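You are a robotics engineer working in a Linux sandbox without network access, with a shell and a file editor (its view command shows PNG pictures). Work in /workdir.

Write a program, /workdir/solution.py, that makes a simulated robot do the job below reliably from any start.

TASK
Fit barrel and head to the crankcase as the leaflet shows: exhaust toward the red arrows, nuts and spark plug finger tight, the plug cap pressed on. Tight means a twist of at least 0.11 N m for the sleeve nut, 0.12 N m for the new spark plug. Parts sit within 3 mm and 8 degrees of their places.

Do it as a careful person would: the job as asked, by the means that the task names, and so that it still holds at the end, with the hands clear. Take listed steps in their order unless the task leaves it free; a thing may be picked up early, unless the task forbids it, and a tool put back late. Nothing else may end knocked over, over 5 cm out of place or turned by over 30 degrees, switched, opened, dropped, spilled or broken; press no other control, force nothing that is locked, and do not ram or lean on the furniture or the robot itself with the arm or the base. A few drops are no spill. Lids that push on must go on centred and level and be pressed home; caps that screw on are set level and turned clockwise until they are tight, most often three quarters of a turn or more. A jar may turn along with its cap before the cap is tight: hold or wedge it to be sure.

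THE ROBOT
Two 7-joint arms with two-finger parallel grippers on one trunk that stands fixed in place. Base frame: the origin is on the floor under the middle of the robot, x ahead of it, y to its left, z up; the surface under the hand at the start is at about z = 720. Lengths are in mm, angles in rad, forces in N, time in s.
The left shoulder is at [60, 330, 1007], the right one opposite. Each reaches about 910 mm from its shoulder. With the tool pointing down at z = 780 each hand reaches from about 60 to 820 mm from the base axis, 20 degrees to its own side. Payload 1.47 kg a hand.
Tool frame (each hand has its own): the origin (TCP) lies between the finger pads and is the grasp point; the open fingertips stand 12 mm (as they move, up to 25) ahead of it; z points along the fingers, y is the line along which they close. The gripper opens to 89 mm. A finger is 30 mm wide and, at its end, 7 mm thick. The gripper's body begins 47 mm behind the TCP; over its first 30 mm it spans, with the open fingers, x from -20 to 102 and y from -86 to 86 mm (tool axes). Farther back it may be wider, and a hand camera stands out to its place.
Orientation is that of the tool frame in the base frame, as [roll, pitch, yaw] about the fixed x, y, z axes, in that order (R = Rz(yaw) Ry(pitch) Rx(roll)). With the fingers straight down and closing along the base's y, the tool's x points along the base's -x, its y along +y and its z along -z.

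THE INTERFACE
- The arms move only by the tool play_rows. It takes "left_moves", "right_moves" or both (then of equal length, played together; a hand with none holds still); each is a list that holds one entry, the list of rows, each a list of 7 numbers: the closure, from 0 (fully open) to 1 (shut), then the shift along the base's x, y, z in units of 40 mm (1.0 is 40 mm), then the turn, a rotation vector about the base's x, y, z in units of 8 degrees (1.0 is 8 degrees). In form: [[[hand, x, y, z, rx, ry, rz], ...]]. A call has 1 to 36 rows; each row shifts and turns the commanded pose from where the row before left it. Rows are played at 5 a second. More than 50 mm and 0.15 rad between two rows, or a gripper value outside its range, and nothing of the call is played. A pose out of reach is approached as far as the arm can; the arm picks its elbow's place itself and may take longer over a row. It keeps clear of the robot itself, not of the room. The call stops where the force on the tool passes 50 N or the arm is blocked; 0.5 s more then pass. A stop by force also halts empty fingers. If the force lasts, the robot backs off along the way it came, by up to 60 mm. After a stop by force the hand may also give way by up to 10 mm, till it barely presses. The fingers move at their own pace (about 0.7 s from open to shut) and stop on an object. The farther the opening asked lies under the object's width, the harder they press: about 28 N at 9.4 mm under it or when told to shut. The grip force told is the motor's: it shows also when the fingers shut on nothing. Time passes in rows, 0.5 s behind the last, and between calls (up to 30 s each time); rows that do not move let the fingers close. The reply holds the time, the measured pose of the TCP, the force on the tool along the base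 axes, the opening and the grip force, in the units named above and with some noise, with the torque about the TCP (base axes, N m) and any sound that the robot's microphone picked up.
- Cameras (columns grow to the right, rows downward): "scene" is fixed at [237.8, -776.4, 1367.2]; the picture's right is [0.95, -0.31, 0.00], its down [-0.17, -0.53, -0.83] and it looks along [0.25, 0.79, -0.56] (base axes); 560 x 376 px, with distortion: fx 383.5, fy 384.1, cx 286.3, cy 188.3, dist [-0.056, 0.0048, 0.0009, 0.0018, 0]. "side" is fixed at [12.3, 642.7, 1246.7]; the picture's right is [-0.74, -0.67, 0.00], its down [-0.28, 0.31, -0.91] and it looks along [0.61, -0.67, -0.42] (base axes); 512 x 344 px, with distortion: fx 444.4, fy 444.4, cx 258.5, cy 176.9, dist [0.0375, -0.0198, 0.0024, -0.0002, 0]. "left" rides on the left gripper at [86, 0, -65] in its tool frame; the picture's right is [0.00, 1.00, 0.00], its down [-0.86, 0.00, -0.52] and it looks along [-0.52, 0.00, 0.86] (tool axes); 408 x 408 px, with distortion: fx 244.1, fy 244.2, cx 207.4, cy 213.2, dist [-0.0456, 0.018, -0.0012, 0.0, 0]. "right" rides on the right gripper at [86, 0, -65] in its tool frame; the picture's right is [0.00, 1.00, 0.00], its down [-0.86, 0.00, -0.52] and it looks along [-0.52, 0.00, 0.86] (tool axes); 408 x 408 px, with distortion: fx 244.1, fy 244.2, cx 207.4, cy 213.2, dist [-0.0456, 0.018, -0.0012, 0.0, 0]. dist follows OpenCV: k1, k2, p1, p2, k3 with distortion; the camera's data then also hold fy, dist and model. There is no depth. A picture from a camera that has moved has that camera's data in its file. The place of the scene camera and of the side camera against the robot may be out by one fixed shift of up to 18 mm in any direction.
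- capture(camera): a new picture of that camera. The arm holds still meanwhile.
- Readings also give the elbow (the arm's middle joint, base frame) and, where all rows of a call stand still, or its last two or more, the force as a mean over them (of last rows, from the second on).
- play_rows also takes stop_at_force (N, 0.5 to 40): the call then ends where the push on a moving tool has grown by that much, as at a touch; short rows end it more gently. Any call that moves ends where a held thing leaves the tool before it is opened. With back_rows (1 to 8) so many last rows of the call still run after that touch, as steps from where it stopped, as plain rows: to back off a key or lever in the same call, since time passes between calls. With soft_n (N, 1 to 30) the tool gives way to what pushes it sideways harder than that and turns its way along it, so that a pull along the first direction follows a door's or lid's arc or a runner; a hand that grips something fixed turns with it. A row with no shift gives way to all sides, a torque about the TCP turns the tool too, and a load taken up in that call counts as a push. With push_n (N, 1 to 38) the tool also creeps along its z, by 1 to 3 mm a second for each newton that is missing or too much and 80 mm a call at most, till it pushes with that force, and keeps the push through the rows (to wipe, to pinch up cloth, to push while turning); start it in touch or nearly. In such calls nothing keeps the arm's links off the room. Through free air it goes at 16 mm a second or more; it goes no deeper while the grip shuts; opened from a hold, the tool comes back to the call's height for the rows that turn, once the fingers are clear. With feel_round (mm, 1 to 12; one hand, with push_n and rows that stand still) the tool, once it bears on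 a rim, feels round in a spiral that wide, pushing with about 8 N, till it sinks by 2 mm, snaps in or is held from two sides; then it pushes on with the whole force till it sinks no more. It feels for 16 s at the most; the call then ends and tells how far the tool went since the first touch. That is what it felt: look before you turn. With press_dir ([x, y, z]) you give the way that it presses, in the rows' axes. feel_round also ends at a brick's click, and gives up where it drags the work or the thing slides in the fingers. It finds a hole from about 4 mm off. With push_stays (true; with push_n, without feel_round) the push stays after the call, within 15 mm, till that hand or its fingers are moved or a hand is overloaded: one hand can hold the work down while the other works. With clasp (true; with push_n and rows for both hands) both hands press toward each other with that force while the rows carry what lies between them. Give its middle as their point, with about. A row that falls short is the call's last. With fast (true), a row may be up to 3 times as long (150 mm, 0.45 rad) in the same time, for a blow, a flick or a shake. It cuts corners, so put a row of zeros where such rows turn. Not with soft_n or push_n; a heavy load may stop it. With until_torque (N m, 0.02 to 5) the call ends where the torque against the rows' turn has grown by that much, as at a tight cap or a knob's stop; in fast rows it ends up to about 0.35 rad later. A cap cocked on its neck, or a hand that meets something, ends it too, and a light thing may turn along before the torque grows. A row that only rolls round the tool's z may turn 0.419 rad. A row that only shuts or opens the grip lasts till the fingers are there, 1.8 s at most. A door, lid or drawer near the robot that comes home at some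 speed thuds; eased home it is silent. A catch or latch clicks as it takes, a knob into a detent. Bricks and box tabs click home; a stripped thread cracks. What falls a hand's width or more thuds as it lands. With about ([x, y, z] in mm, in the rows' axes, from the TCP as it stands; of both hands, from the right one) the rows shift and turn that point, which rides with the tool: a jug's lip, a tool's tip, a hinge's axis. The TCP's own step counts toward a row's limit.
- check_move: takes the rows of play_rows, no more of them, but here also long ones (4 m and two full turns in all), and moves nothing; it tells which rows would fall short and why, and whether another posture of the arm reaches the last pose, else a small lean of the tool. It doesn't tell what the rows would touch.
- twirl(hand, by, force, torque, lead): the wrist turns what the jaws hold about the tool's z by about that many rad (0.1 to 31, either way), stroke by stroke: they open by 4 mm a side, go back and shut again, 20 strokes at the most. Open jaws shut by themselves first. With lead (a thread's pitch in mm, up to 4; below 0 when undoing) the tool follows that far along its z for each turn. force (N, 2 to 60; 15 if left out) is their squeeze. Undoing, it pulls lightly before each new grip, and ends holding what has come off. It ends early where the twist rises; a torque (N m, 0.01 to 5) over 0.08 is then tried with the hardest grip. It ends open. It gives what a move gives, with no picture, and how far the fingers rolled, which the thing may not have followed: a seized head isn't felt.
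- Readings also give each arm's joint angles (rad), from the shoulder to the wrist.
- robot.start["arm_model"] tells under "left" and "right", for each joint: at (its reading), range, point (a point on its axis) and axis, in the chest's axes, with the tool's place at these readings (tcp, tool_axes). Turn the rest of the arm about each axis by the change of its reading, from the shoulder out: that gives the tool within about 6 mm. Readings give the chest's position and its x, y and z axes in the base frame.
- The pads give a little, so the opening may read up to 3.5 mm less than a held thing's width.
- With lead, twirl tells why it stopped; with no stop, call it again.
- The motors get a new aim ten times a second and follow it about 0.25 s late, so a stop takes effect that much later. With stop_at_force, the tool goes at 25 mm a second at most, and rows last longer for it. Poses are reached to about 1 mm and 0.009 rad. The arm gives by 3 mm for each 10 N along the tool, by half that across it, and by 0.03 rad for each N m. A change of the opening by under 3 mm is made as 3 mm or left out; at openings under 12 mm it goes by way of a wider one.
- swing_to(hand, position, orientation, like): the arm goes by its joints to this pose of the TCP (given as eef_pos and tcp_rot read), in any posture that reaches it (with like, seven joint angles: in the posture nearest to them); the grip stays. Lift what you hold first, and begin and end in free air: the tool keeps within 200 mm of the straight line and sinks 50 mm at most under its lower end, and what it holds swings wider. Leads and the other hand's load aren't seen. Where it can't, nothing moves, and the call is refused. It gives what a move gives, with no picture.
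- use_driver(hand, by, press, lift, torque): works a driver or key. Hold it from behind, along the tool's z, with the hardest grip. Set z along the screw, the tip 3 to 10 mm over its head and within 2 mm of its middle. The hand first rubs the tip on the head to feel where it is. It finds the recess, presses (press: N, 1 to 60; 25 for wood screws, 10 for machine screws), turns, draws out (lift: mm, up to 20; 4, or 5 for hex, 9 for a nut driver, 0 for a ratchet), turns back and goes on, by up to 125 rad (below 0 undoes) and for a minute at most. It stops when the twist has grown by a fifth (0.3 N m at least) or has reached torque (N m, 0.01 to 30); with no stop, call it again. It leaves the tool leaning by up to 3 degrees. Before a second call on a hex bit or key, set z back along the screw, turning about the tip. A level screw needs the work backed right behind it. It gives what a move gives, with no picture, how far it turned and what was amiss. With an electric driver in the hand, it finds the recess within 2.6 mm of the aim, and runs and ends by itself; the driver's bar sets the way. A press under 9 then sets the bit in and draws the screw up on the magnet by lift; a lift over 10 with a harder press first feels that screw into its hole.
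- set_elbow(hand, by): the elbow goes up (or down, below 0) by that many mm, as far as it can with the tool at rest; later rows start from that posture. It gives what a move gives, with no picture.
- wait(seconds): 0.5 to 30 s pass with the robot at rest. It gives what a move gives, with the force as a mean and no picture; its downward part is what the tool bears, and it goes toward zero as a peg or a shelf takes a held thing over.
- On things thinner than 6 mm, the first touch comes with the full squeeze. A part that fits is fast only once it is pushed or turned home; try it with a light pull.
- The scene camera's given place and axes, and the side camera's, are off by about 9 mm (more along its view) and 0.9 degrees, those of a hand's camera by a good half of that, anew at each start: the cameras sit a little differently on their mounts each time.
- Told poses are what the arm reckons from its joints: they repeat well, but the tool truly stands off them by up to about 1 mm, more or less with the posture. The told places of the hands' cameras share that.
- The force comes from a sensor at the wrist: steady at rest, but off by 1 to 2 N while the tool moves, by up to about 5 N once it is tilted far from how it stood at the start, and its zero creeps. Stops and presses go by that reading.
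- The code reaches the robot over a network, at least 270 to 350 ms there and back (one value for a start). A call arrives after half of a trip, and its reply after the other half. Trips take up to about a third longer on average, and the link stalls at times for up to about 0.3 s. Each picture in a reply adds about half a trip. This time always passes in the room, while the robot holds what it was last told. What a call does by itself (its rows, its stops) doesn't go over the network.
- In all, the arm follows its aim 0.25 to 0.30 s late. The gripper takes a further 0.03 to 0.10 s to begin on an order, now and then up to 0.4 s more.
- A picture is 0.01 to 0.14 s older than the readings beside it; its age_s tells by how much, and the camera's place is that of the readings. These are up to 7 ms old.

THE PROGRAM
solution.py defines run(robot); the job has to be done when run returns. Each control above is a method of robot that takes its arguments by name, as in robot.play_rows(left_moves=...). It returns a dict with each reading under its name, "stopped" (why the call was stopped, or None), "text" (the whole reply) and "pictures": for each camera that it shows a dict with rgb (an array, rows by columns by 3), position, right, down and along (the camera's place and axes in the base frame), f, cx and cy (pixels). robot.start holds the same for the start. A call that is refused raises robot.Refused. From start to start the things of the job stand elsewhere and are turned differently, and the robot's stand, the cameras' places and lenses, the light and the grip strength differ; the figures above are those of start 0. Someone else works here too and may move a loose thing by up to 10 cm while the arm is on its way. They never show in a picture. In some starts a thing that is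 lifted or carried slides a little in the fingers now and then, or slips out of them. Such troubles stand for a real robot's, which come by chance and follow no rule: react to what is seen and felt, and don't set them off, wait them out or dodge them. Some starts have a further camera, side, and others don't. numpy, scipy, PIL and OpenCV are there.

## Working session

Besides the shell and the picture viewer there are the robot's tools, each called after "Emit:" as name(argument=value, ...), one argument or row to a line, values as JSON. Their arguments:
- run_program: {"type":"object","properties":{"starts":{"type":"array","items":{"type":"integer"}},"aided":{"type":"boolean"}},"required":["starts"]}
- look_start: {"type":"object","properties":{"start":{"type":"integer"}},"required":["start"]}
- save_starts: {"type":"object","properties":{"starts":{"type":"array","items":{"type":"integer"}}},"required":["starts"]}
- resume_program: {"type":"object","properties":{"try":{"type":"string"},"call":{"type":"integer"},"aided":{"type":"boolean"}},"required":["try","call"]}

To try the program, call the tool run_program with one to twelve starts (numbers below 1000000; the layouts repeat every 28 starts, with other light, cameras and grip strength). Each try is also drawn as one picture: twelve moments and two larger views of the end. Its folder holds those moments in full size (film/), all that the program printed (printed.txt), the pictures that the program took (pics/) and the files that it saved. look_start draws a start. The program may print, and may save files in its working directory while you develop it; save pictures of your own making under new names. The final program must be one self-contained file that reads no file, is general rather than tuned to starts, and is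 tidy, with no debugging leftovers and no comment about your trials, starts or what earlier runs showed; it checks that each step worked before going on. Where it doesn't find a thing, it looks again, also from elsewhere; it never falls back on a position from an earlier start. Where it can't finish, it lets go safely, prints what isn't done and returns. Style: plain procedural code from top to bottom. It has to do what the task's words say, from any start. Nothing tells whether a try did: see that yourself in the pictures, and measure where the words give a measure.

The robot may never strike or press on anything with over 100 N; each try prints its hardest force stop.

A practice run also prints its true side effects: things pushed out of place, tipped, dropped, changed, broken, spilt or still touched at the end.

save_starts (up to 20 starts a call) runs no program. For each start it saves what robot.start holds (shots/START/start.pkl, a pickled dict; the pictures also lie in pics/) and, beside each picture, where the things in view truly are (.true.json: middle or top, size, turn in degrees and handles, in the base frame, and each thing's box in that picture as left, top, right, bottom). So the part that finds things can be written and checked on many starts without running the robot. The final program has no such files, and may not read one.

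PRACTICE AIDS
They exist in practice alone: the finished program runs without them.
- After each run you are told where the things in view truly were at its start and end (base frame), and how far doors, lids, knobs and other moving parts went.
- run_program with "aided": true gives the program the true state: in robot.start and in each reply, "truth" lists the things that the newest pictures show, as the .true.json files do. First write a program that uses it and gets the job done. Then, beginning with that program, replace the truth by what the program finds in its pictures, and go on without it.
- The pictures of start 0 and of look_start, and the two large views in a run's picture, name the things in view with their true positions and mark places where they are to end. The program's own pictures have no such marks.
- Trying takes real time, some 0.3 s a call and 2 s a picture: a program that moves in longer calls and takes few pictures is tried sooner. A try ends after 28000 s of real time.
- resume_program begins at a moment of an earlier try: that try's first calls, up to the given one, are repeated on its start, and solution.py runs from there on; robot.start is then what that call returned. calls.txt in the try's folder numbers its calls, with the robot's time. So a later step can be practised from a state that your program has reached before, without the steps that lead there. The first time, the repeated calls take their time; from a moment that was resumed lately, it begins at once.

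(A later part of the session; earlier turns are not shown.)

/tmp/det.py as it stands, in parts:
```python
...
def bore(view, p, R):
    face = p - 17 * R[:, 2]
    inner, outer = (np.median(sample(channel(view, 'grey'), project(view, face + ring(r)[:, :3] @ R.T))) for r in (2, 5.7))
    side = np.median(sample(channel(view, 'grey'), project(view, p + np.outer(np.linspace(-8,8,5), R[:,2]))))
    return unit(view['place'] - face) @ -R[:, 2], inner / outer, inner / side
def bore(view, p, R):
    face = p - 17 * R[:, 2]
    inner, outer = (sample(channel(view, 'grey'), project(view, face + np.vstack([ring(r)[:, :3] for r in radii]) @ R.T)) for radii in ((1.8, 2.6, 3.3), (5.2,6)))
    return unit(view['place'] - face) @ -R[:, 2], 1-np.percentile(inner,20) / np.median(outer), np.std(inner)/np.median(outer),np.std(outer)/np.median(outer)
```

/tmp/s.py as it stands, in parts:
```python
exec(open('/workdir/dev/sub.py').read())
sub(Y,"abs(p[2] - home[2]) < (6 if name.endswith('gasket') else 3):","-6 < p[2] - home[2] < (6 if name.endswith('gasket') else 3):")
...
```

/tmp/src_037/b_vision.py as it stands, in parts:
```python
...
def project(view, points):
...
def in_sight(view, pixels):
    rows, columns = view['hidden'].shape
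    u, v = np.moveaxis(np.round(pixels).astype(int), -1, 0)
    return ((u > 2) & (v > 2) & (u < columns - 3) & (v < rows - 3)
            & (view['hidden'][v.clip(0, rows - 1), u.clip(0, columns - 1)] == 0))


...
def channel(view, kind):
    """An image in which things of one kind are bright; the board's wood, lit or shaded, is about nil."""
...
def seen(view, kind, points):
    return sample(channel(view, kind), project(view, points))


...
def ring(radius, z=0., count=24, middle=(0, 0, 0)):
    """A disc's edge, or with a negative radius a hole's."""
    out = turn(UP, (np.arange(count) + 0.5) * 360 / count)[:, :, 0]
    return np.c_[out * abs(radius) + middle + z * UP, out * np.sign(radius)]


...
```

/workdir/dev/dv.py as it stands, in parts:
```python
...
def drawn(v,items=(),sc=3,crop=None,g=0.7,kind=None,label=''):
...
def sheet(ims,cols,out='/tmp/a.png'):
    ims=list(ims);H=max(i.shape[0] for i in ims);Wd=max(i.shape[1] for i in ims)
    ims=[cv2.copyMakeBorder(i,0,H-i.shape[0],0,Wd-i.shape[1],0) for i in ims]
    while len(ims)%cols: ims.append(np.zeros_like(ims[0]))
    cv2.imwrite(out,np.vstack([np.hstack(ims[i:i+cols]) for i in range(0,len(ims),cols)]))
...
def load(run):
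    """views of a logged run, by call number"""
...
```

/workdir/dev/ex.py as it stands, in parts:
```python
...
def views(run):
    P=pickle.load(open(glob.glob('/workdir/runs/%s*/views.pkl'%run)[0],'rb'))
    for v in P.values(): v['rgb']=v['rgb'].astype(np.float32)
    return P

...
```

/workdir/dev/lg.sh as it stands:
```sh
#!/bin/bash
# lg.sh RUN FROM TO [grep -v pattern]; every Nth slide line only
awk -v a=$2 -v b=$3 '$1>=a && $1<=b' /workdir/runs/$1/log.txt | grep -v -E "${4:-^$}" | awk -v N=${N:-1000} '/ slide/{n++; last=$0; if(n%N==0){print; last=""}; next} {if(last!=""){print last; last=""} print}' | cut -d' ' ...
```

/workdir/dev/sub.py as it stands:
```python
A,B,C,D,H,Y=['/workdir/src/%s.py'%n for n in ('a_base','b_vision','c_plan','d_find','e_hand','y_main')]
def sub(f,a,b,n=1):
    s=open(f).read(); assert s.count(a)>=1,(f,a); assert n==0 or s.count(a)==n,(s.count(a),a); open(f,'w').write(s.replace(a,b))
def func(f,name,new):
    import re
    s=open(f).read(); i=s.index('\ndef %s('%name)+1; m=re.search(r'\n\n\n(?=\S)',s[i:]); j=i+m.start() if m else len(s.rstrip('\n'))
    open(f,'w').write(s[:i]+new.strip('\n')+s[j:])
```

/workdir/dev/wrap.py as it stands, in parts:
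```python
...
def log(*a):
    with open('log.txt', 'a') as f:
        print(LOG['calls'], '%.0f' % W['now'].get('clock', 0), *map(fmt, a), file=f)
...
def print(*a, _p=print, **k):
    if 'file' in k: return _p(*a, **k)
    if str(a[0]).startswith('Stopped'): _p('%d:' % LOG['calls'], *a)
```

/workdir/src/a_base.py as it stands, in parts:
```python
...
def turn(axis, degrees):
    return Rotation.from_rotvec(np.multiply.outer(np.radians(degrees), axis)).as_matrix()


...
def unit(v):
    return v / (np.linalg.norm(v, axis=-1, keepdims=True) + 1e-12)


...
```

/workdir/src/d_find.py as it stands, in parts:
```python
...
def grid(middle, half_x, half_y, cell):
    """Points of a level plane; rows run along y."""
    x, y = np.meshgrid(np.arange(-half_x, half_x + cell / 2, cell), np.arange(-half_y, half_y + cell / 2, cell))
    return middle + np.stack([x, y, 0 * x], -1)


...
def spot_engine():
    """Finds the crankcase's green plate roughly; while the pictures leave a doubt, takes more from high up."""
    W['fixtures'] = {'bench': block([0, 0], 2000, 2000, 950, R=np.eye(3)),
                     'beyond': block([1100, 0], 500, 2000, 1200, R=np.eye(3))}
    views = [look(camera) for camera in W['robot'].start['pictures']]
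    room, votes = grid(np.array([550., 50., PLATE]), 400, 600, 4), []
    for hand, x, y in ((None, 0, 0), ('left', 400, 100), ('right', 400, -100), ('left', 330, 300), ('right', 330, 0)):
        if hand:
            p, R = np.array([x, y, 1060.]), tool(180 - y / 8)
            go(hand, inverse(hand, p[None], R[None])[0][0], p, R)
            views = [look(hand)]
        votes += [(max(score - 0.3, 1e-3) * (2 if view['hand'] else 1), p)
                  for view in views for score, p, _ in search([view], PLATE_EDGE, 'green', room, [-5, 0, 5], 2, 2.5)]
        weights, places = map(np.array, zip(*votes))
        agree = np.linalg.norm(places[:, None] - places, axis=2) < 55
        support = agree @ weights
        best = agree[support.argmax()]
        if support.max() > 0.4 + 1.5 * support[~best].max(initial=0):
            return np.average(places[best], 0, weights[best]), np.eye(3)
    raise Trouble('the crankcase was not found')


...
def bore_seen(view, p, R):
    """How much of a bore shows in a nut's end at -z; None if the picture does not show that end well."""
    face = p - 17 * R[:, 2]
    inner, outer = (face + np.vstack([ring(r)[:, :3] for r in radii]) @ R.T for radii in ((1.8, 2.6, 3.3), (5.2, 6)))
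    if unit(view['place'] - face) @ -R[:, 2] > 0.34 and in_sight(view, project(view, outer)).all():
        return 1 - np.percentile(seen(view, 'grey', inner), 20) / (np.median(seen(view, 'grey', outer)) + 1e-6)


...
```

View /tmp/a.png

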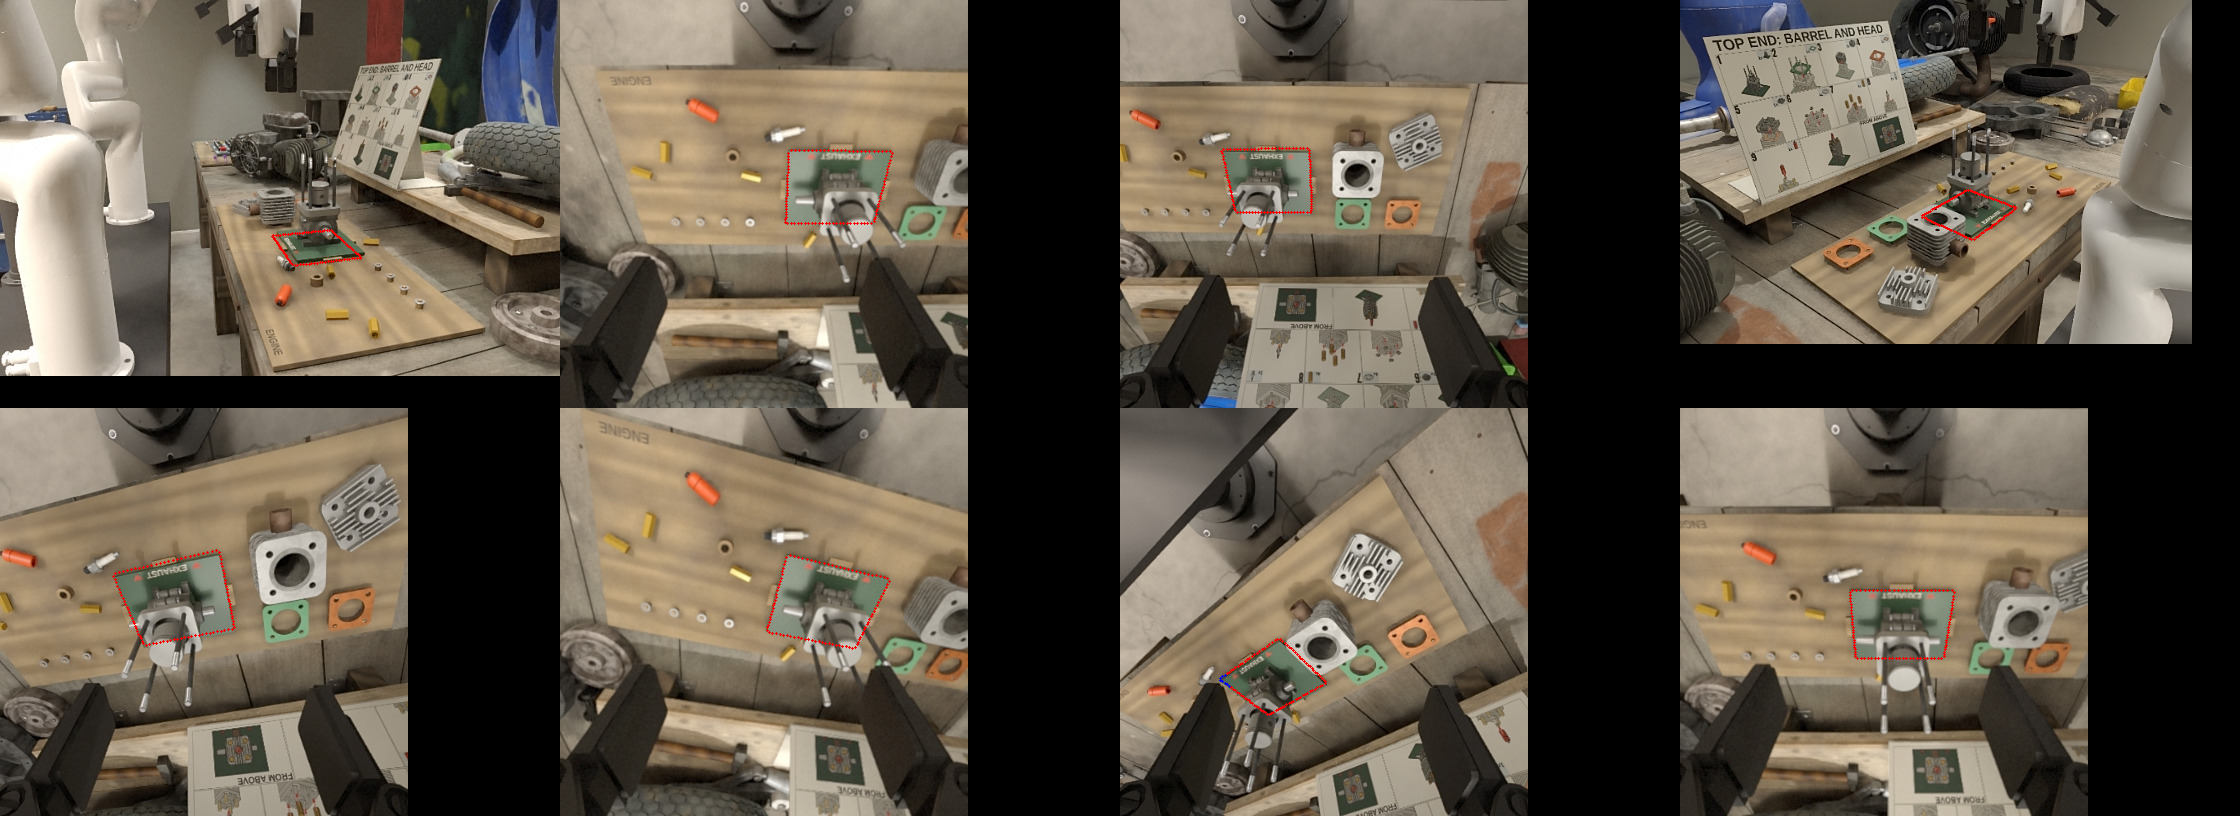

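```bash
cd /workdir; python - <<'E'
exec(open('dev/sub.py').read())
sub(D,"if support.max() > 0.4 + 1.5 * support[~best].max(initial=0):","if support.max() > 0.4 + 1.5 * (agree @ (weights * ~best)).max():")
E
ls shots | wc -l; grep -n "DONE" runs/040_start574/log.txt | cut -c1-50 | sed -n '8,13p'; a=$(grep "DONE nut" runs/040_start574/log.txt | sed -n 3p | cut -d' ' -f1); awk -v n=$a '$1>=n-26 && $1<=n-3' runs/040_start574/log.txt | cut -c1-120; echo;  a=$(grep "DONE nut" runs/040_start574/log.txt | sed -n 4p | cut -d' ' -f1); awk -v n=$a '$1>=n-26 && $1<=n-3' runs/040_start574/log.txt | cut -c1-120
```

```text
36
403:339 548 DONE washer cpu 19
517:436 771 DONE nut cpu 21
629:531 970 DONE nut cpu 23
791:669 1269 DONE nut cpu 28
993:848 1653 DONE nut cpu 36
1122:948 1850 DONE plug cpu 43
643 1222 . r [515.4 103 967.9] [-0.4 0.4 -0.2] 0.02 w16.0/21 arc<screw_in 
644 1224 . r [515.4 103.1 967.9] [-0.3 0.5 -0.2] 0.02 w16.0/21 arc<screw_in 
645 1226 . r [515.5 103 967.9] [-0.2 0.4 0] -0.01 w16.0/21 arc<screw_in 
646 1228 . r [515.6 103 967.9] [-0.2 0.5 -0.2] 0.00 w16.0/21 arc<screw_in 
647 1230 . r [515.4 103.1 967.8] [-0.2 0.3 -0.1] -0.04 w16.0/20 arc<screw_in 
648 1232 . r [515.5 102.9 967.7] [-0.3 -0.1 -0.1] -0.07 w15.7/21 arc<screw_in 
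649 1234 . r [515.4 103.2 967.7] [-0.1 0.5 -0.1] -0.05 w15.7/21 arc<screw_in 
650 1236 . r [515.6 102.9 967.7] [-0.3 0 -0.1] -0.09 w15.2/20 arc<screw_in 
651 1238 . r [515.5 103.3 967.7] [-0.3 0.5 -0.3] -0.08 w14.7/21 arc<screw_in 
652 1239 . r [515.6 102 967.8] [-0.1 -0.1 0] 0.01 w14.7/20 arc<screw_in  row 5 : TORQUE
653 1241 . r [515.6 102.3 967.8] [0.2 0.7 -0.4] 0.11 w15.2/21 arc<screw_in 
654 1243 . r [515.6 102.3 967.8] [-0.3 0.3 -0.2] 0.09 w15.2/21 arc<screw_in 
655 1245 . r [515.6 102.3 967.8] [-0.4 0 -0.1] 0.10 w15.7/21 arc<screw_in 
656 1247 . r [515.6 102.2 967.8] [-0.5 -0.1 -0.2] 0.07 w15.7/21 arc<screw_in 
657 1248 . r [515.6 102.2 967.8] [-0.4 0.4 -0.1] 0.07 w16.0/21 arc<screw_in 
658 1250 . r [515.6 102.2 967.8] [-0.3 0.1 -0.1] 0.05 w16.0/21 arc<screw_in 
659 1252 . r [515.6 102.2 967.8] [-0.5 0.3 -0.2] 0.06 w16.0/21 arc<screw_in 
660 1255 . r [515.6 102.4 967.8] [-0.9 1.1 0] 0.03 w14.4/21 arc<screw_in  row 8 : TORQUE
661 1256 . r [515.7 102.3 967.7] [-0.1 0.3 0.3] 0.01 w14.7/20 arc<screw_in  row 4 : TORQUE
662 1259 . r [515.7 102.5 967.8] [-0.9 0.2 -0.1] -0.09 w16.0/21 arc<screw_in 
663 1260 . r [515.7 102.5 967.8] [-0.6 0.3 -0.2] -0.04 w23.2/0 jaws<screw_in 
664 1262 . r [516 102.6 997.5] [-0.2 0.1 -0.3] -0.03 w23.2/0 screw_in 
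665 1263 . r [515.8 102.6 1014.1] [-0.9 0.3 -0.4] -0.04 w23.2/0 travel<look_at 
666 1266 . r [435.1 83.7 1103.3] [-0.6 0.5 -0.8] -0.07 w23.2/0 travel<look_at 

822 1608 . r [515.7 49.1 967.7] [0 0.5 -0.5] 0.01 w16.0/20 arc<screw_in 
823 1609 . r [515.7 48.7 967.7] [-0.8 -0.2 0.1] -0.04 w15.7/20 arc<screw_in 
824 1611 . r [515.7 49 967.7] [-0.3 0.4 -0.3] -0.03 w15.7/20 arc<screw_in 
825 1613 . r [515.7 48.9 967.7] [-0.7 0 -0.3] -0.06 w15.2/21 arc<screw_in 
826 1615 . r [515.8 49.1 967.7] [-0.3 0.6 -0.2] -0.05 w14.7/21 arc<screw_in 
827 1617 . r [515.8 49 967.6] [-0.2 -0.4 -0.5] 0.04 w14.7/21 arc<screw_in  row 5 : TORQUE
828 1618 . r [515.8 49 967.6] [-0.5 -0.1 -0.3] 0.12 w14.7/21 arc<screw_in 
829 1620 . r [515.8 49 967.6] [-0.2 0.2 -0.1] 0.07 w15.2/21 arc<screw_in 
830 1622 . r [515.8 49.1 967.6] [-0.3 0.1 -0.4] 0.08 w15.7/21 arc<screw_in 
831 1624 . r [515.9 49.1 967.6] [-0.2 0 -0.3] 0.07 w15.7/21 arc<screw_in 
832 1626 . r [515.9 49.1 967.6] [-0.4 0.2 -0.2] 0.05 w16.0/21 arc<screw_in 
833 1628 . r [515.9 49.1 967.6] [-0.3 0.5 -0.4] 0.06 w16.0/21 arc<screw_in 
834 1630 . r [515.9 49.1 967.6] [-0.3 -0.1 -0.5] 0.06 w16.0/21 arc<screw_in 
835 1632 . r [516 49.1 967.6] [-0.1 -0.2 -0.1] 0.08 w16.0/21 arc<screw_in 
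836 1634 . r [516 49.1 967.6] [-0.3 0.1 0] 0.03 w16.0/21 arc<screw_in 
837 1636 . r [516.1 48.9 967.5] [-0.1 0 -0.6] 0.00 w15.2/21 arc<screw_in  row 6 : TORQUE
838 1638 . r [515.8 48.7 967.6] [-0.6 0.1 0.3] 0.05 w14.4/21 arc<screw_in  row 6 : TORQUE
839 1639 . r [516.1 48.4 967.6] [-0.5 0 0.1] 0.05 w14.4/21 arc<screw_in  row 4 : TORQUE
840 1641 . r [516.1 48.3 967.5] [-0.1 -0.1 0] 0.03 w14.7/21 arc<screw_in  row 4 : TORQUE
841 1642 . r [515.8 48.7 967.5] [0 0 -0.2] 0.02 w15.2/21 arc<screw_in  row 4 : TORQUE
842 1644 . r [515.8 48.6 967.5] [-0.2 0 0] -0.03 w23.2/0 jaws<screw_in 
843 1645 . r [515.5 48.8 997.5] [-0.5 0.2 -0.3] -0.03 w23.2/0 screw_in 
844 1647 . r [515.5 48.5 1013.4] [-0.6 0.1 -0.4] -0.03 w23.2/0 travel<look_at 
845 1650 . r [340.5 70.5 1065.9] [-0.7 0.2 -0.4] -0.05 w23.2/0 travel<look_at 
```

```bash
cd /workdir; W=150 dev/lg.sh 040_start560 322 376 "travel<|survey"; echo; W=150 dev/lg.sh 040_start565 565 645 "travel<|survey"
```

```text
322 look r measure_load<measure_load<put_on 
322 load washer [612.8 -286.8 767.1] tilt 0 by [0 0 0] [0 0 0] 0.53 0.00
327 look r measure_load<measure_load<feel_on 
327 load washer [516.1 -52.5 953.2] tilt 0 by [0 0 0] [0 0 0] 0.32 0.00
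327 fit light 1 [543.7 -26.3 902.8] by [0.5 -1 0] [0 0 0] 0.81 engine_offset
328 r [517.2 -53.5 963.7] [-0.2 -0.3 -0.1] 0.00 w16.8/28 settle<feel_on 
329 r [516.4 -53.2 963] [-0.2 -0.3 0.1] 0.00 w16.8/28 settle<feel_on 
335 r [516.2 -53 960.2] [-0.8 0 2.5] 0.00 w16.8/28 slide<feel_on 
336 r [515.1 -53.3 955.7] [-0.7 0.1 2.7] 0.00 w16.8/28 feel_on<put_on  row 2 : it sank and bears again, or is held from two sides
337 r [515.3 -53.4 955.6] [-0.1 -0.1 0.2] 0.00 w26.0/0 jaws<let_go 
338 r [515.4 -53.4 972.3] [-0.1 0 -0.1] -0.01 w26.0/0 let_go 
341 r [449.5 -119.9 965.7] [0.1 0 -0.1] -0.01 w88.8/0 jaws<look_at 
342 look r look_at<shows_in_place 
344 look r look_at<shows_in_place 
346 look r look_at<shows_in_place 
346 TROUBLE the washer does not show in its place run
347 r [434.4 -99.6 965.5] [0.1 0 -0.3] -0.01 w88.8/0 get_clear<recover 
374 look l look_at<shows_in_place 
374 DONE washer cpu 27

565 l [563.9 27.2 972.8] [0.6 -0.2 -0.1] 0.09 w16.0/28 settle<feel_on 
566 l [565 26.5 974.1] [0.3 -0.1 0] 0.05 w16.0/28 settle<feel_on 
567 l [564.3 27.2 973.7] [0.1 0 -0.2] 0.03 w16.0/28 settle<feel_on 
572 l [564.1 27 972.6] [0 0 4.6] 0.07 w16.0/28 slide<feel_on 
573 l [562.3 21.1 972.5] [0.5 -0.3 3.5] 0.05 w16.0/28 feel_on<put_on 
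574 l [562.6 21.8 980.2] [0.3 -0.3 -0.4] 0.05 w16.0/28 feel_on<put_on 
575 look l measure_load<measure_load<feel_on 
575 load nut [568.4 43.1 964] tilt 0 by [0 0 0] [-0.1 0 0] 0.81 0.83
575 fit light 1 [543.8 76.2 902.8] by [0.1 1.3 0] [0 0 0] 0.47 engine_offset
576 l [562.1 27.5 974.4] [0.5 -0.2 0] 0.07 w16.0/28 settle<feel_on 
577 l [562.1 27.4 973.9] [0.5 -0.5 -0.1] 0.08 w16.0/28 settle<feel_on 
581 l [562 27.3 972.5] [0.5 -0.2 2.7] 0.07 w16.0/28 slide<feel_on 
582 l [560.9 21.4 972.4] [0.5 -0.3 3.3] 0.04 w16.0/28 feel_on<put_on 
583 l [560.2 20.9 979.6] [0.5 -0.4 -0.1] 0.07 w16.0/28 feel_on<put_on 
584 look l measure_load<measure_load<feel_on 
584 load nut [565.4 42.3 963.3] tilt 0 by [0 0 0] [0 0 0] 0.68 0.73
584 fit light 1 [543.7 76 902.8] by [0 1.1 0] [0 0 0] 0.44 engine_offset
585 l [566.5 31.2 973.8] [0.3 -0.6 -0.2] 0.06 w16.0/28 settle<feel_on 
590 l [566.5 31.2 972.3] [0.5 -0.2 2.8] 0.08 w16.0/28 slide<feel_on 
591 l [568.5 38 964.8] [0.4 -0.4 3.1] 0.08 w16.0/28 feel_on<put_on  row 2 : it sank and bears again, or is held from two sides
594 l [568.5 37.8 964.7] [0 -0.2 4.3] 0.10 w16.0/28 slide<put_on 
595 look l measure_load<measure_load<put_on 
595 load nut [574.2 59.2 948.9] tilt 0 by [-0.1 0 0.3] [0 0 0] 0.68 0.74
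596 l [568.5 37.8 964.6] [0.5 -0.3 0.3] 0.08 w25.2/0 jaws<let_go 
597 l [568.2 38.3 983.9] [0.7 -0.3 0] 0.10 w25.2/0 let_go 
598 l [568.2 38.2 983.9] [0.5 -0.3 0] 0.08 w22.0/0 jaws<screw_in 
603 l [570.4 48.2 992.7] [0 0 0.5] 0.00 w22.0/0 settle<screw_in 
604 l [570.4 48.5 991.3] [0.2 0.1 0.6] 0.01 w22.0/0 settle<screw_in 
605 l [571.1 47.9 991.4] [0.1 -0.1 0.4] 0.00 w22.0/0 settle<screw_in 
607 l [571 47.7 967.4] [0.2 -0.2 0.3] 0.01 w22.0/0 slide<screw_in 
608 l [570.5 47.5 966.7] [-0.1 -0.5 0.2] 0.00 w14.0/28 arc<screw_in 
609 l [571 48 968.1] [0.2 0 0.2] 0.00 w23.2/0 arc<screw_in 
609 HEARD thud
610 l [570.5 47 968.2] [-0.3 0.1 0] 0.01 w2.4/0 arc<screw_in  row 6 : TORQUE
610 TROUBLE the nut is not in the fingers screw_in
611 l [570.6 47.4 967.9] [0.1 -0.1 0.2] 0.01 w2.4/0 get_clear<recover 
614 l [512.4 299.4 974.5] [0.3 -0.2 0.3] 0.01 w88.8/0 jaws<look_at 
625 look l look_at<shows_in_place<recover 
625 fit brass 1 [570.6 48.2 935.2] by [-0.1 0.3 -0.2] [0 0 41.2] 0.20 shows_in_place
625 fit brass 1 [570.6 48.1 931.9] by [-0.1 0.3 -3.5] [0 0 -23.7] 0.24 shows_in_place
625 fit brass 1 [570.6 48.1 938.6] by [-0.1 0.3 3.2] [0 0 6.3] 0.24 shows_in_place
625 fit brass 1 [570.6 48.2 947.6] by [-0.1 0.3 5.2] [0 0 -3] 0.24 shows_in_place
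625 fit brass 1 [570.6 48.1 946.4] by [-0.1 0.2 4] [0 0 21.7] 0.25 shows_in_place
625 fit brass 1 [570.6 48.1 946.4] by [-0.1 0.3 4] [0 0 4.8] 0.32 shows_in_place
628 look l look_at<shows_in_place<recover 
628 fit brass 1 [570.6 47.9 932.8] by [-0.1 0 -2.6] [0 0 -10.6] 0.25 shows_in_place
628 fit brass 1 [570.6 47.9 932.5] by [-0.1 0.1 -2.9] [0 0 -22.1] 0.21 shows_in_place
628 fit brass 1 [570.6 47.9 933.1] by [-0.1 0 -2.3] [0 0 -2.1] 0.26 shows_in_place
628 fit brass 1 [570.6 47.9 939] by [0 0 -3.4] [0 0 -5.8] 0.30 shows_in_place
628 fit brass 1 [570.5 47.9 939.4] by [-0.1 0.1 -3] [0 0 -2.6] 0.27 shows_in_place
628 fit brass 1 [570.7 47.8 938.9] by [0 0 -3.5] [0 0 2.7] 0.24 shows_in_place
635 look r look_at<shows_in_place<recover 
635 fit brass 1 [570.6 47.8 937.1] by [-0.1 -0.1 1.7] [0 0 22.6] 0.21 shows_in_place
635 fit brass 1 [570.6 47.8 932.3] by [-0.1 -0.1 -3.1] [0 0 8.9] 0.18 shows_in_place
635 fit brass 1 [570.6 47.8 932.7] by [-0.1 0 -2.7] [0 0 -26.8] 0.19 shows_in_place
635 fit brass 1 [570.5 47.7 944.6] by [-0.2 -0.2 2.2] [0 0 5.3] 0.14 shows_in_place
635 fit brass 1 [570.6 47.8 941.6] by [-0.1 -0.1 -0.8] [0 0 8.1] 0.23 shows_in_place
635 fit brass 1 [570.6 47.7 944.7] by [-0.1 -0.2 2.3] [0 0 20] 0.15 shows_in_place
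641 look l look_at<examine_rod 
```

```bash
cd /workdir; W=150 dev/lg.sh 040_start565 528 564 "travel<|survey|fit brass 2|settle"; cat > /tmp/x.py <<'E'
exec(open('/workdir/dev/dv.py').read())
V=load('040_start565'); ims=[]
for k in sorted(V):
    if 528<k<596:
        v=V[k]; print(k,v['where'])
        if v['held']:
            p,R=v['tool']; c=p+R@v['held']['p']
        else:
            c=[q for q in v['loose'] if q['kind']=='nut'][0]['p']
        u,w=project(v,c); ims.append(drawn(v,[],4,(50,u,w),label=str(k)))
sheet(ims,4)
E
python /tmp/x.py
```

```text
530 l [450.8 -157.1 760.9] [0.7 -0.1 0] 0.07 w29.6/0 slide<take 
531 l [450.7 -157.1 761.1] [0.6 -0.1 0] 0.07 w16.0/29 jaws<take 
532 l [451.2 -157 785.5] [0.4 0.1 -0.4] 0.02 w16.0/28 take 
533 look l measure_load<measure_load<put_on 
533 load nut [465.2 -147.3 763.3] tilt 90 by [-0.2 -0.4 0] [-0.1 0.1 -0.1] 0.46 0.69
539 look l measure_load<measure_load<feel_on 
539 load nut [569.9 48.3 970.1] tilt 0 by [-0.1 0 0.2] [-0.1 0 0] 0.68 0.68
539 fit light 1 [543.4 76.9 902.8] by [-0.2 2.1 0] [0 0 0] 0.42 engine_offset
545 l [564.8 28.2 973.1] [0.2 -0.2 2.4] 0.08 w16.0/28 slide<feel_on 
546 l [563.6 28.6 972.9] [0.5 -0.3 3.4] 0.07 w16.0/28 feel_on<put_on 
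547 l [563.7 30.6 981] [0.4 -0.3 -0.1] 0.06 w16.0/28 feel_on<put_on 
548 look l measure_load<measure_load<feel_on 
548 load nut [569.3 51.9 964.5] tilt 0 by [0.2 -0.1 0.4] [-0.2 0 0] 0.71 0.76
548 fit light 1 [543.6 75.9 902.8] by [-0.1 1.1 0] [0 0 0] 0.44 engine_offset
559 l [565.4 27.7 972.5] [0.3 -0.2 2.3] 0.07 w16.0/27 slide<feel_on 
560 l [563 22.7 972.5] [0.5 -0.3 3.5] 0.06 w16.0/28 feel_on<put_on 
561 l [562.6 22.6 979.8] [0.3 -0.2 -0.1] 0.06 w16.0/27 feel_on<put_on 
562 look l measure_load<measure_load<feel_on 
562 load nut [568.2 44 963.5] tilt 0 by [0.1 -0.1 0.2] [-0.1 0 0] 0.73 0.81
562 fit light 1 [543.8 76.3 902.8] by [0.2 1.4 0] [0 0 0] 0.43 engine_offset
533 measure_load<measure_load<put_on
539 measure_load<measure_load<feel_on<put_on
548 measure_load<measure_load<feel_on<put_on
562 measure_load<measure_load<feel_on<put_on
575 measure_load<measure_load<feel_on<put_on
584 measure_load<measure_load<feel_on<put_on
595 measure_load<measure_load<put_on
```

View /tmp/a.png

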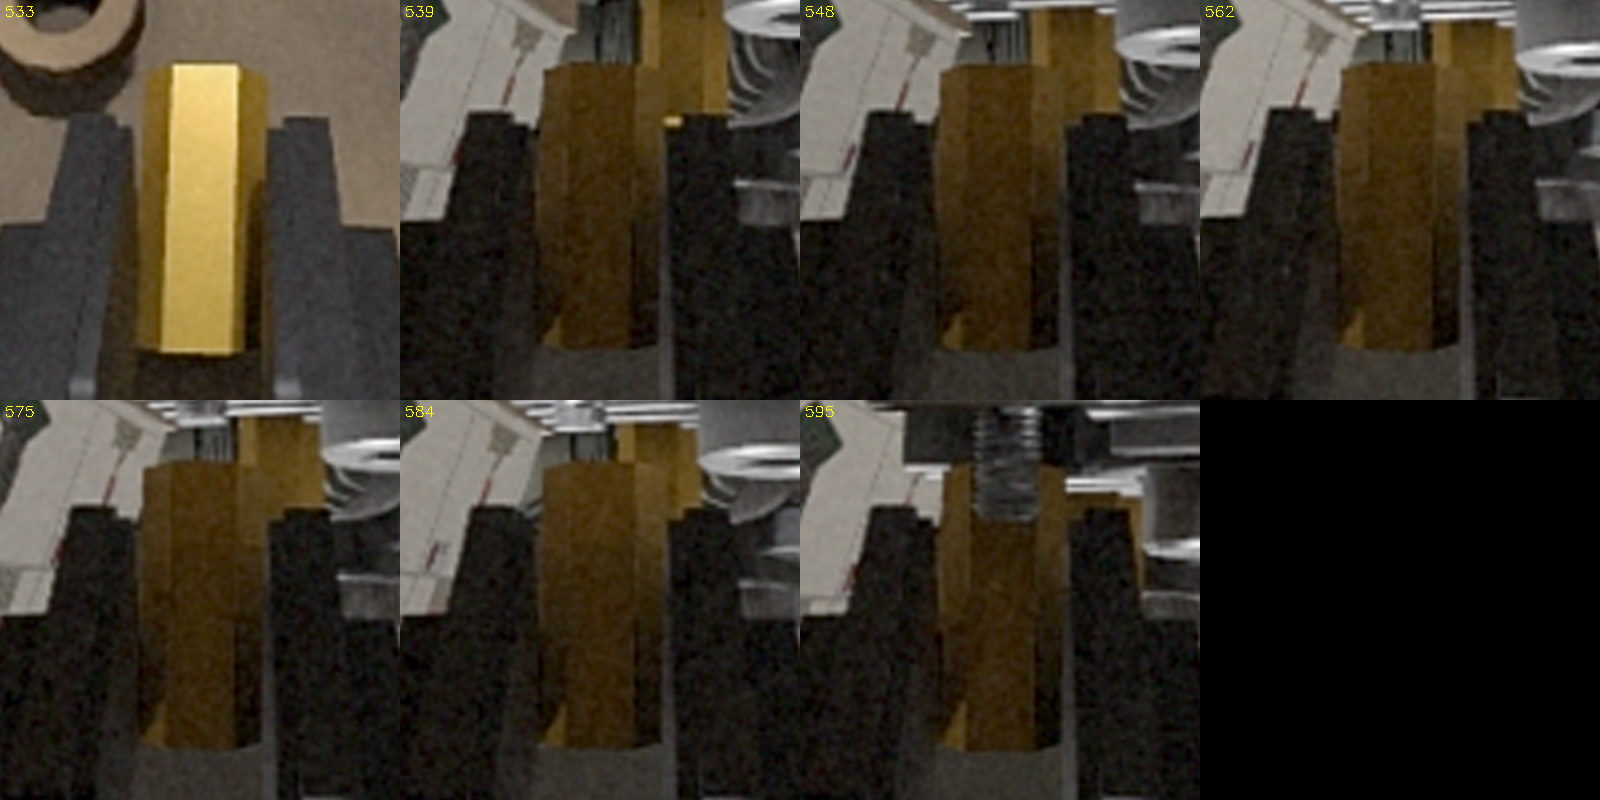

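```bash
cd /workdir; cat > /tmp/x.py <<'E'
exec(open('/workdir/dev/dv.py').read())
V=load('040_start565'); ims=[]
c=np.array([465.2,-147.3,739])
p,R=V[533]['tool']; Rn=R@V[533]['held']['R']; print(Rn[:,2])
for k in sorted(V):
    if 500<k<530:
        v=V[k]; print(k,v['where'],[bore_seen(v,c,Q) for Q in (Rn,Rn@turn([1,0,0],180))], unit(v['place']-c))
        u,w=project(v,c); ims.append(drawn(v,[(ring(4,-17),c,Rn)] if 0 else [],5,(40,u,w),label=str(k)))
sheet(ims,4)
E
python /tmp/x.py;  W=150 dev/lg.sh 040_start565 510 529 "travel<|survey|settle"
```

```text
[-0.81 -0.58  0.  ]
510 look_at<shows_in_place [None, None] [-0.02  0.56  0.83]
515 look_at<examine_rod [None, np.float32(0.2986468)] [-0.54 -0.3   0.79]
520 look_at<examine_rod [np.float32(0.54845405), None] [0.56 0.28 0.78]
527 take [None, None] [-0.   -0.03  1.  ]
510 look l look_at<shows_in_place 
510 fit brass 1 [570.6 102 935.8] by [-0.1 0.2 0.4] [0 0 -20.3] 0.63 shows_in_place
510 fit brass 1 [570.6 102 935.7] by [-0.1 0.2 0.3] [0 0 14.9] 0.67 shows_in_place
510 fit brass 1 [570.6 102 935.7] by [-0.1 0.2 0.3] [0 0 -2.5] 0.64 shows_in_place
510 fit brass 1 [570.6 102 935.8] by [-0.1 0.2 -6.6] [0 0 -20.6] 0.63 shows_in_place
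510 fit brass 1 [570.6 102 935.8] by [-0.1 0.2 -6.6] [0 0 15.8] 0.66 shows_in_place
510 fit brass 1 [570.6 102 935.8] by [-0.1 0.2 -6.6] [0 0 -2.3] 0.63 shows_in_place
510 DONE nut cpu 32
515 look l look_at<examine_rod 
519 r [471.1 -144.9 792.3] [-0.1 -0.4 -0.2] -0.02 w88.8/0 jaws<look_at 
520 look r look_at<examine_rod 
520 fit brass 2 [465.2 -147.2 741] by [0.2 0.3 2] [-2.5 1.3 0.1] 0.83 fit_rod
520 fit brass 2 [465.1 -147.2 740.9] by [0.3 0.2 4.9] [11.3 -18.9 0.6] 0.83 fit_rod
520 fit brass 2 [465.3 -147.1 740.6] by [0.4 0.3 4.6] [-15.4 20.5 -0.1] 0.79 fit_rod
520 fit brass 2 [463.4 -148.3 741.4] by [-1.7 -0.8 -7.6] [-5.9 7.1 5] 0.44 fit_rod
520 fit brass 2 [466.2 -146.5 739] by [1 0.7 0] [0 0 0.1] 0.71 fit_rod
522 l [250.2 561.2 1097.1] [0.5 -0.1 0.4] 0.01 w29.6/0 jaws<take 
527 look l take 
527 fit brass 1 [465.1 -147.2 739] by [-1.1 -0.7 0] [0 0 0] 0.86 take
```

View /tmp/a.png

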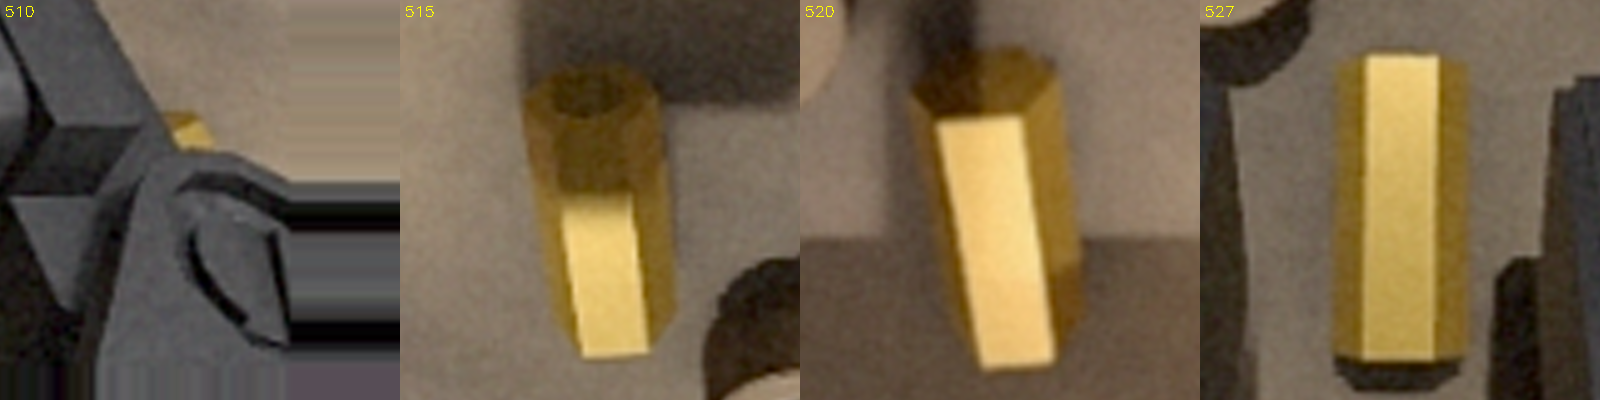

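```bash
cd /workdir; cat > dev/x_bore.py <<'E'
exec(open('/workdir/dev/dv.py').read())
data=[]
for d in sorted(glob.glob('runs/03[2-5]_*')+glob.glob('runs/040_*')):
    if not os.path.exists(d+'/views.pkl'): continue
    try: V=load(os.path.basename(d))
    except Exception as e: print(d,e); continue
    ks=sorted(V); L=open(d+'/log.txt').read().split('\n')
    for i,k in enumerate(ks):
        v=V[k]
        if v['where'].startswith('take') and v['wanted'][0]=='nut' and i+1<len(ks) and V[ks[i+1]]['held']:
            vs=[]; j=i-1
            while 'examine_rod' in V[ks[j]]['where']: vs.append(V[ks[j]]); j-=1
            p,R=V[ks[i+1]]['tool']; h=V[ks[i+1]]['held']; c=p+R@h['p']
            part=min([q for q in v['loose'] if q['kind']=='nut'],key=lambda q:np.linalg.norm(q['p']-c))
            nxt=[l for l in L if l and l.split()[0].isdigit() and int(l.split()[0])>k and ('DONE' in l or ('TROUBLE' in l and 'swing_to' not in l) or 'lay_down' in l)]
            if nxt and ('DONE' in nxt[0] or (d.endswith('565') and k==527)):
                R=part['R'] if 'DONE' in nxt[0] else part['R']@turn([1,0,0],180)
                for x in vs: channel(x,'grey')
                data.append((d[5:],k,[{a:b for a,b in x.items() if a not in('truth','loose','rgb')} for x in vs],part['p'],R))
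pickle.dump(data,open('/tmp/bore.pkl','wb')); print(len(data))
E
python dev/x_bore.py; cat > dev/x_bore2.py <<'E'
exec(open('/workdir/dev/dv.py').read())
data=pickle.load(open('/tmp/bore.pkl','rb'))
def mk(ri,ro,q,red=np.mean):
    def f(view,p,R):
        face=p-17*R[:,2]
        inner,outer=(face+np.array([ring(r)[:,:3] for r in radii])@R.T for radii in (ri,ro))
        if unit(view['place']-face)@-R[:,2]>0.34 and in_sight(view,project(view,outer)).all():
            return np.percentile(1-red(seen(view,'grey',inner),0)/(seen(view,'grey',outer).mean(0)+1e-6),q)
    return f
def rep(name,f):
    pos,neg,dif=[],[],[]
    for d,k,vs,p,R in data:
        s=[[x for x in [f(v,p,Q) for v in vs] if x is not None] for Q in (R,R@turn([1,0,0],180))]
        pos+=s[0];neg+=s[1]
        if s[0] and s[1]: dif.append(max(s[0])-max(s[1]))
    print(name,len(pos),len(neg),len(dif),'pos',np.percentile(pos,[0,2,10,50]),'neg',np.percentile(neg,[50,90,98,100]),'dif',np.sort(dif)[:5])
rep('old',bore_seen)
for ri,ro in (((2.6,3.3),(5.2,6)),((3.0,),(5.2,)),((1.8,2.6,3.3),(5.2,6)),((2.6,3.3),(5,5.5))):
    for q in (50,65,80): rep('%s %s %d'%(ri,ro,q),mk(ri,ro,q))
E
python dev/x_bore2.py
```

```text
84
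old 81 83 80 pos [0.15 0.2  0.35 0.58] neg [0.12 0.22 0.43 0.66] dif [-0.27  0.09  0.1   0.11  0.12]
(2.6, 3.3) (5.2, 6) 50 81 83 80 pos [-0.05  0.06  0.23  0.44] neg [0.01 0.11 0.17 0.2 ] dif [-0.06  0.03  0.08  0.08  0.09]
(2.6, 3.3) (5.2, 6) 65 81 83 80 pos [0.   0.15 0.29 0.52] neg [0.03 0.18 0.29 0.39] dif [-0.02  0.12  0.14  0.14  0.15]
(2.6, 3.3) (5.2, 6) 80 81 83 80 pos [0.24 0.3  0.37 0.58] neg [0.06 0.33 0.43 0.54] dif [0.04 0.09 0.09 0.11 0.12]
(3.0,) (5.2,) 50 81 83 80 pos [-0.11  0.02  0.17  0.42] neg [0.   0.08 0.15 0.18] dif [-0.12  0.02  0.05  0.06  0.07]
(3.0,) (5.2,) 65 81 83 80 pos [-0.09  0.1   0.24  0.5 ] neg [0.03 0.14 0.2  0.32] dif [-0.12  0.08  0.09  0.11  0.11]
(3.0,) (5.2,) 80 81 83 80 pos [0.2  0.25 0.31 0.56] neg [0.06 0.26 0.34 0.46] dif [0.12 0.14 0.14 0.15 0.18]
(1.8, 2.6, 3.3) (5.2, 6) 50 81 83 80 pos [-0.15 -0.02  0.1   0.43] neg [0.01 0.11 0.16 0.26] dif [-0.15 -0.06 -0.01  0.01  0.03]
(1.8, 2.6, 3.3) (5.2, 6) 65 81 83 80 pos [-0.05  0.05  0.25  0.51] neg [0.04 0.18 0.29 0.42] dif [-0.06  0.02  0.04  0.09  0.13]
(1.8, 2.6, 3.3) (5.2, 6) 80 81 83 80 pos [0.17 0.21 0.31 0.59] neg [0.07 0.33 0.42 0.53] dif [0.02 0.06 0.06 0.09 0.12]
(2.6, 3.3) (5, 5.5) 50 81 83 80 pos [-0.14  0.01  0.16  0.42] neg [0.   0.08 0.15 0.19] dif [-0.15  0.01  0.02  0.04  0.05]
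(2.6, 3.3) (5, 5.5) 65 81 83 80 pos [-0.08  0.08  0.26  0.49] neg [0.03 0.16 0.23 0.35] dif [-0.12  0.05  0.06  0.08  0.11]
(2.6, 3.3) (5, 5.5) 80 81 83 80 pos [0.19 0.26 0.34 0.56] neg [0.06 0.27 0.34 0.47] dif [0.1  0.13 0.13 0.14 0.16]
```

```bash
cd /workdir; cat >> dev/x_bore2.py <<'E'
print()
def mk2(ri,ro,q,sh):
    def f(view,p,R):
        face=p-17*R[:,2]
        spots=face+(grid(np.zeros(3),sh,sh,0.5).reshape(-1,1,1,3)+[ring(ri)[:,:3],ring(ro)[:,:3]])@R.T
        if unit(view['place']-face)@-R[:,2]>0.34 and in_sight(view,project(view,spots)).all():
            inner,outer=np.moveaxis(seen(view,'grey',spots),1,0)
            return np.percentile(1-inner/(outer+1e-6),q,axis=1).max()
    return f
for ri,ro in ((3,5),(3.2,4.8),(3.3,5.2)):
    for q in (50,65,80):
        for sh in (0.5,1): rep('%s %s %d %s'%(ri,ro,q,sh),mk2(ri,ro,q,sh))
f=mk((3.0,),(5.2,),80); rows=[]
for d,k,vs,p,R in data:
    for v in vs:
        for lab,Q in ((1,R),(0,R@turn([1,0,0],180))):
            s=f(v,p,Q)
            if s is not None: rows.append((s if lab else -s,lab,v,p,Q,d,k))
ims=[]
for lab in (1,0):
    for s,_,v,p,Q,d,k in sorted([r for r in rows if r[1]==lab],key=lambda r:r[0])[:6]:
        v['rgb']=np.repeat(v['grey'][...,None],3,2).clip(0,255); u,w=project(v,p-17*Q[:,2]); ims.append(drawn(v,[(ring(4.1,-17,12),p,Q)],6,(20,u,w),label='%d %.2f %s'%(lab,abs(s),d[-3:])))
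sheet(ims,6)
E
python dev/x_bore2.py | tail -18
```

```text
3 5 50 0.5 81 83 80 pos [-0.02  0.1   0.22  0.43] neg [0.02 0.11 0.17 0.18] dif [-0.04  0.08  0.1   0.11  0.12]
3 5 50 1 81 83 80 pos [0.11 0.17 0.26 0.5 ] neg [0.06 0.14 0.19 0.2 ] dif [0.1  0.13 0.16 0.16 0.17]
3 5 65 0.5 81 83 80 pos [0.2  0.23 0.33 0.53] neg [0.05 0.19 0.25 0.34] dif [0.15 0.16 0.19 0.2  0.2 ]
3 5 65 1 81 83 80 pos [0.25 0.27 0.4  0.56] neg [0.08 0.24 0.36 0.38] dif [0.1  0.12 0.13 0.15 0.17]
3 5 80 0.5 81 83 80 pos [0.27 0.31 0.42 0.6 ] neg [0.08 0.31 0.41 0.44] dif [0.13 0.13 0.15 0.16 0.17]
3 5 80 1 81 83 80 pos [0.29 0.34 0.47 0.66] neg [0.12 0.39 0.5  0.67] dif [0.01 0.06 0.09 0.09 0.13]
3.2 4.8 50 0.5 81 83 80 pos [0.01 0.08 0.2  0.41] neg [0.02 0.1  0.15 0.16] dif [-0.01  0.05  0.09  0.1   0.12]
3.2 4.8 50 1 81 83 80 pos [0.09 0.14 0.25 0.44] neg [0.05 0.12 0.16 0.18] dif [0.07 0.1  0.14 0.15 0.15]
3.2 4.8 65 0.5 81 83 80 pos [0.18 0.2  0.28 0.5 ] neg [0.05 0.16 0.22 0.24] dif [0.16 0.17 0.17 0.18 0.18]
3.2 4.8 65 1 81 83 80 pos [0.22 0.24 0.36 0.52] neg [0.06 0.2  0.3  0.35] dif [0.12 0.14 0.17 0.17 0.18]
3.2 4.8 80 0.5 81 83 80 pos [0.22 0.26 0.37 0.56] neg [0.07 0.26 0.36 0.39] dif [0.15 0.16 0.17 0.18 0.19]
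3.2 4.8 80 1 81 83 80 pos [0.25 0.29 0.45 0.6 ] neg [0.1  0.34 0.44 0.59] dif [0.02 0.1  0.12 0.12 0.15]
3.3 5.2 50 0.5 81 83 80 pos [0.04 0.12 0.26 0.46] neg [0.03 0.13 0.18 0.2 ] dif [0.02 0.08 0.15 0.18 0.18]
3.3 5.2 50 1 81 83 80 pos [0.17 0.2  0.3  0.5 ] neg [0.06 0.16 0.21 0.26] dif [0.15 0.16 0.17 0.18 0.18]
3.3 5.2 65 0.5 81 83 80 pos [0.24 0.25 0.36 0.54] neg [0.06 0.21 0.29 0.31] dif [0.14 0.19 0.19 0.2  0.22]
3.3 5.2 65 1 81 83 80 pos [0.25 0.29 0.42 0.58] neg [0.09 0.28 0.34 0.4 ] dif [0.09 0.13 0.14 0.17 0.18]
3.3 5.2 80 0.5 81 83 80 pos [0.28 0.31 0.44 0.61] neg [0.1  0.29 0.44 0.49] dif [0.1  0.14 0.14 0.15 0.15]
3.3 5.2 80 1 81 83 80 pos [0.29 0.35 0.47 0.66] neg [0.13 0.4  0.55 0.71] dif [0.01 0.07 0.08 0.1  0.11]
```

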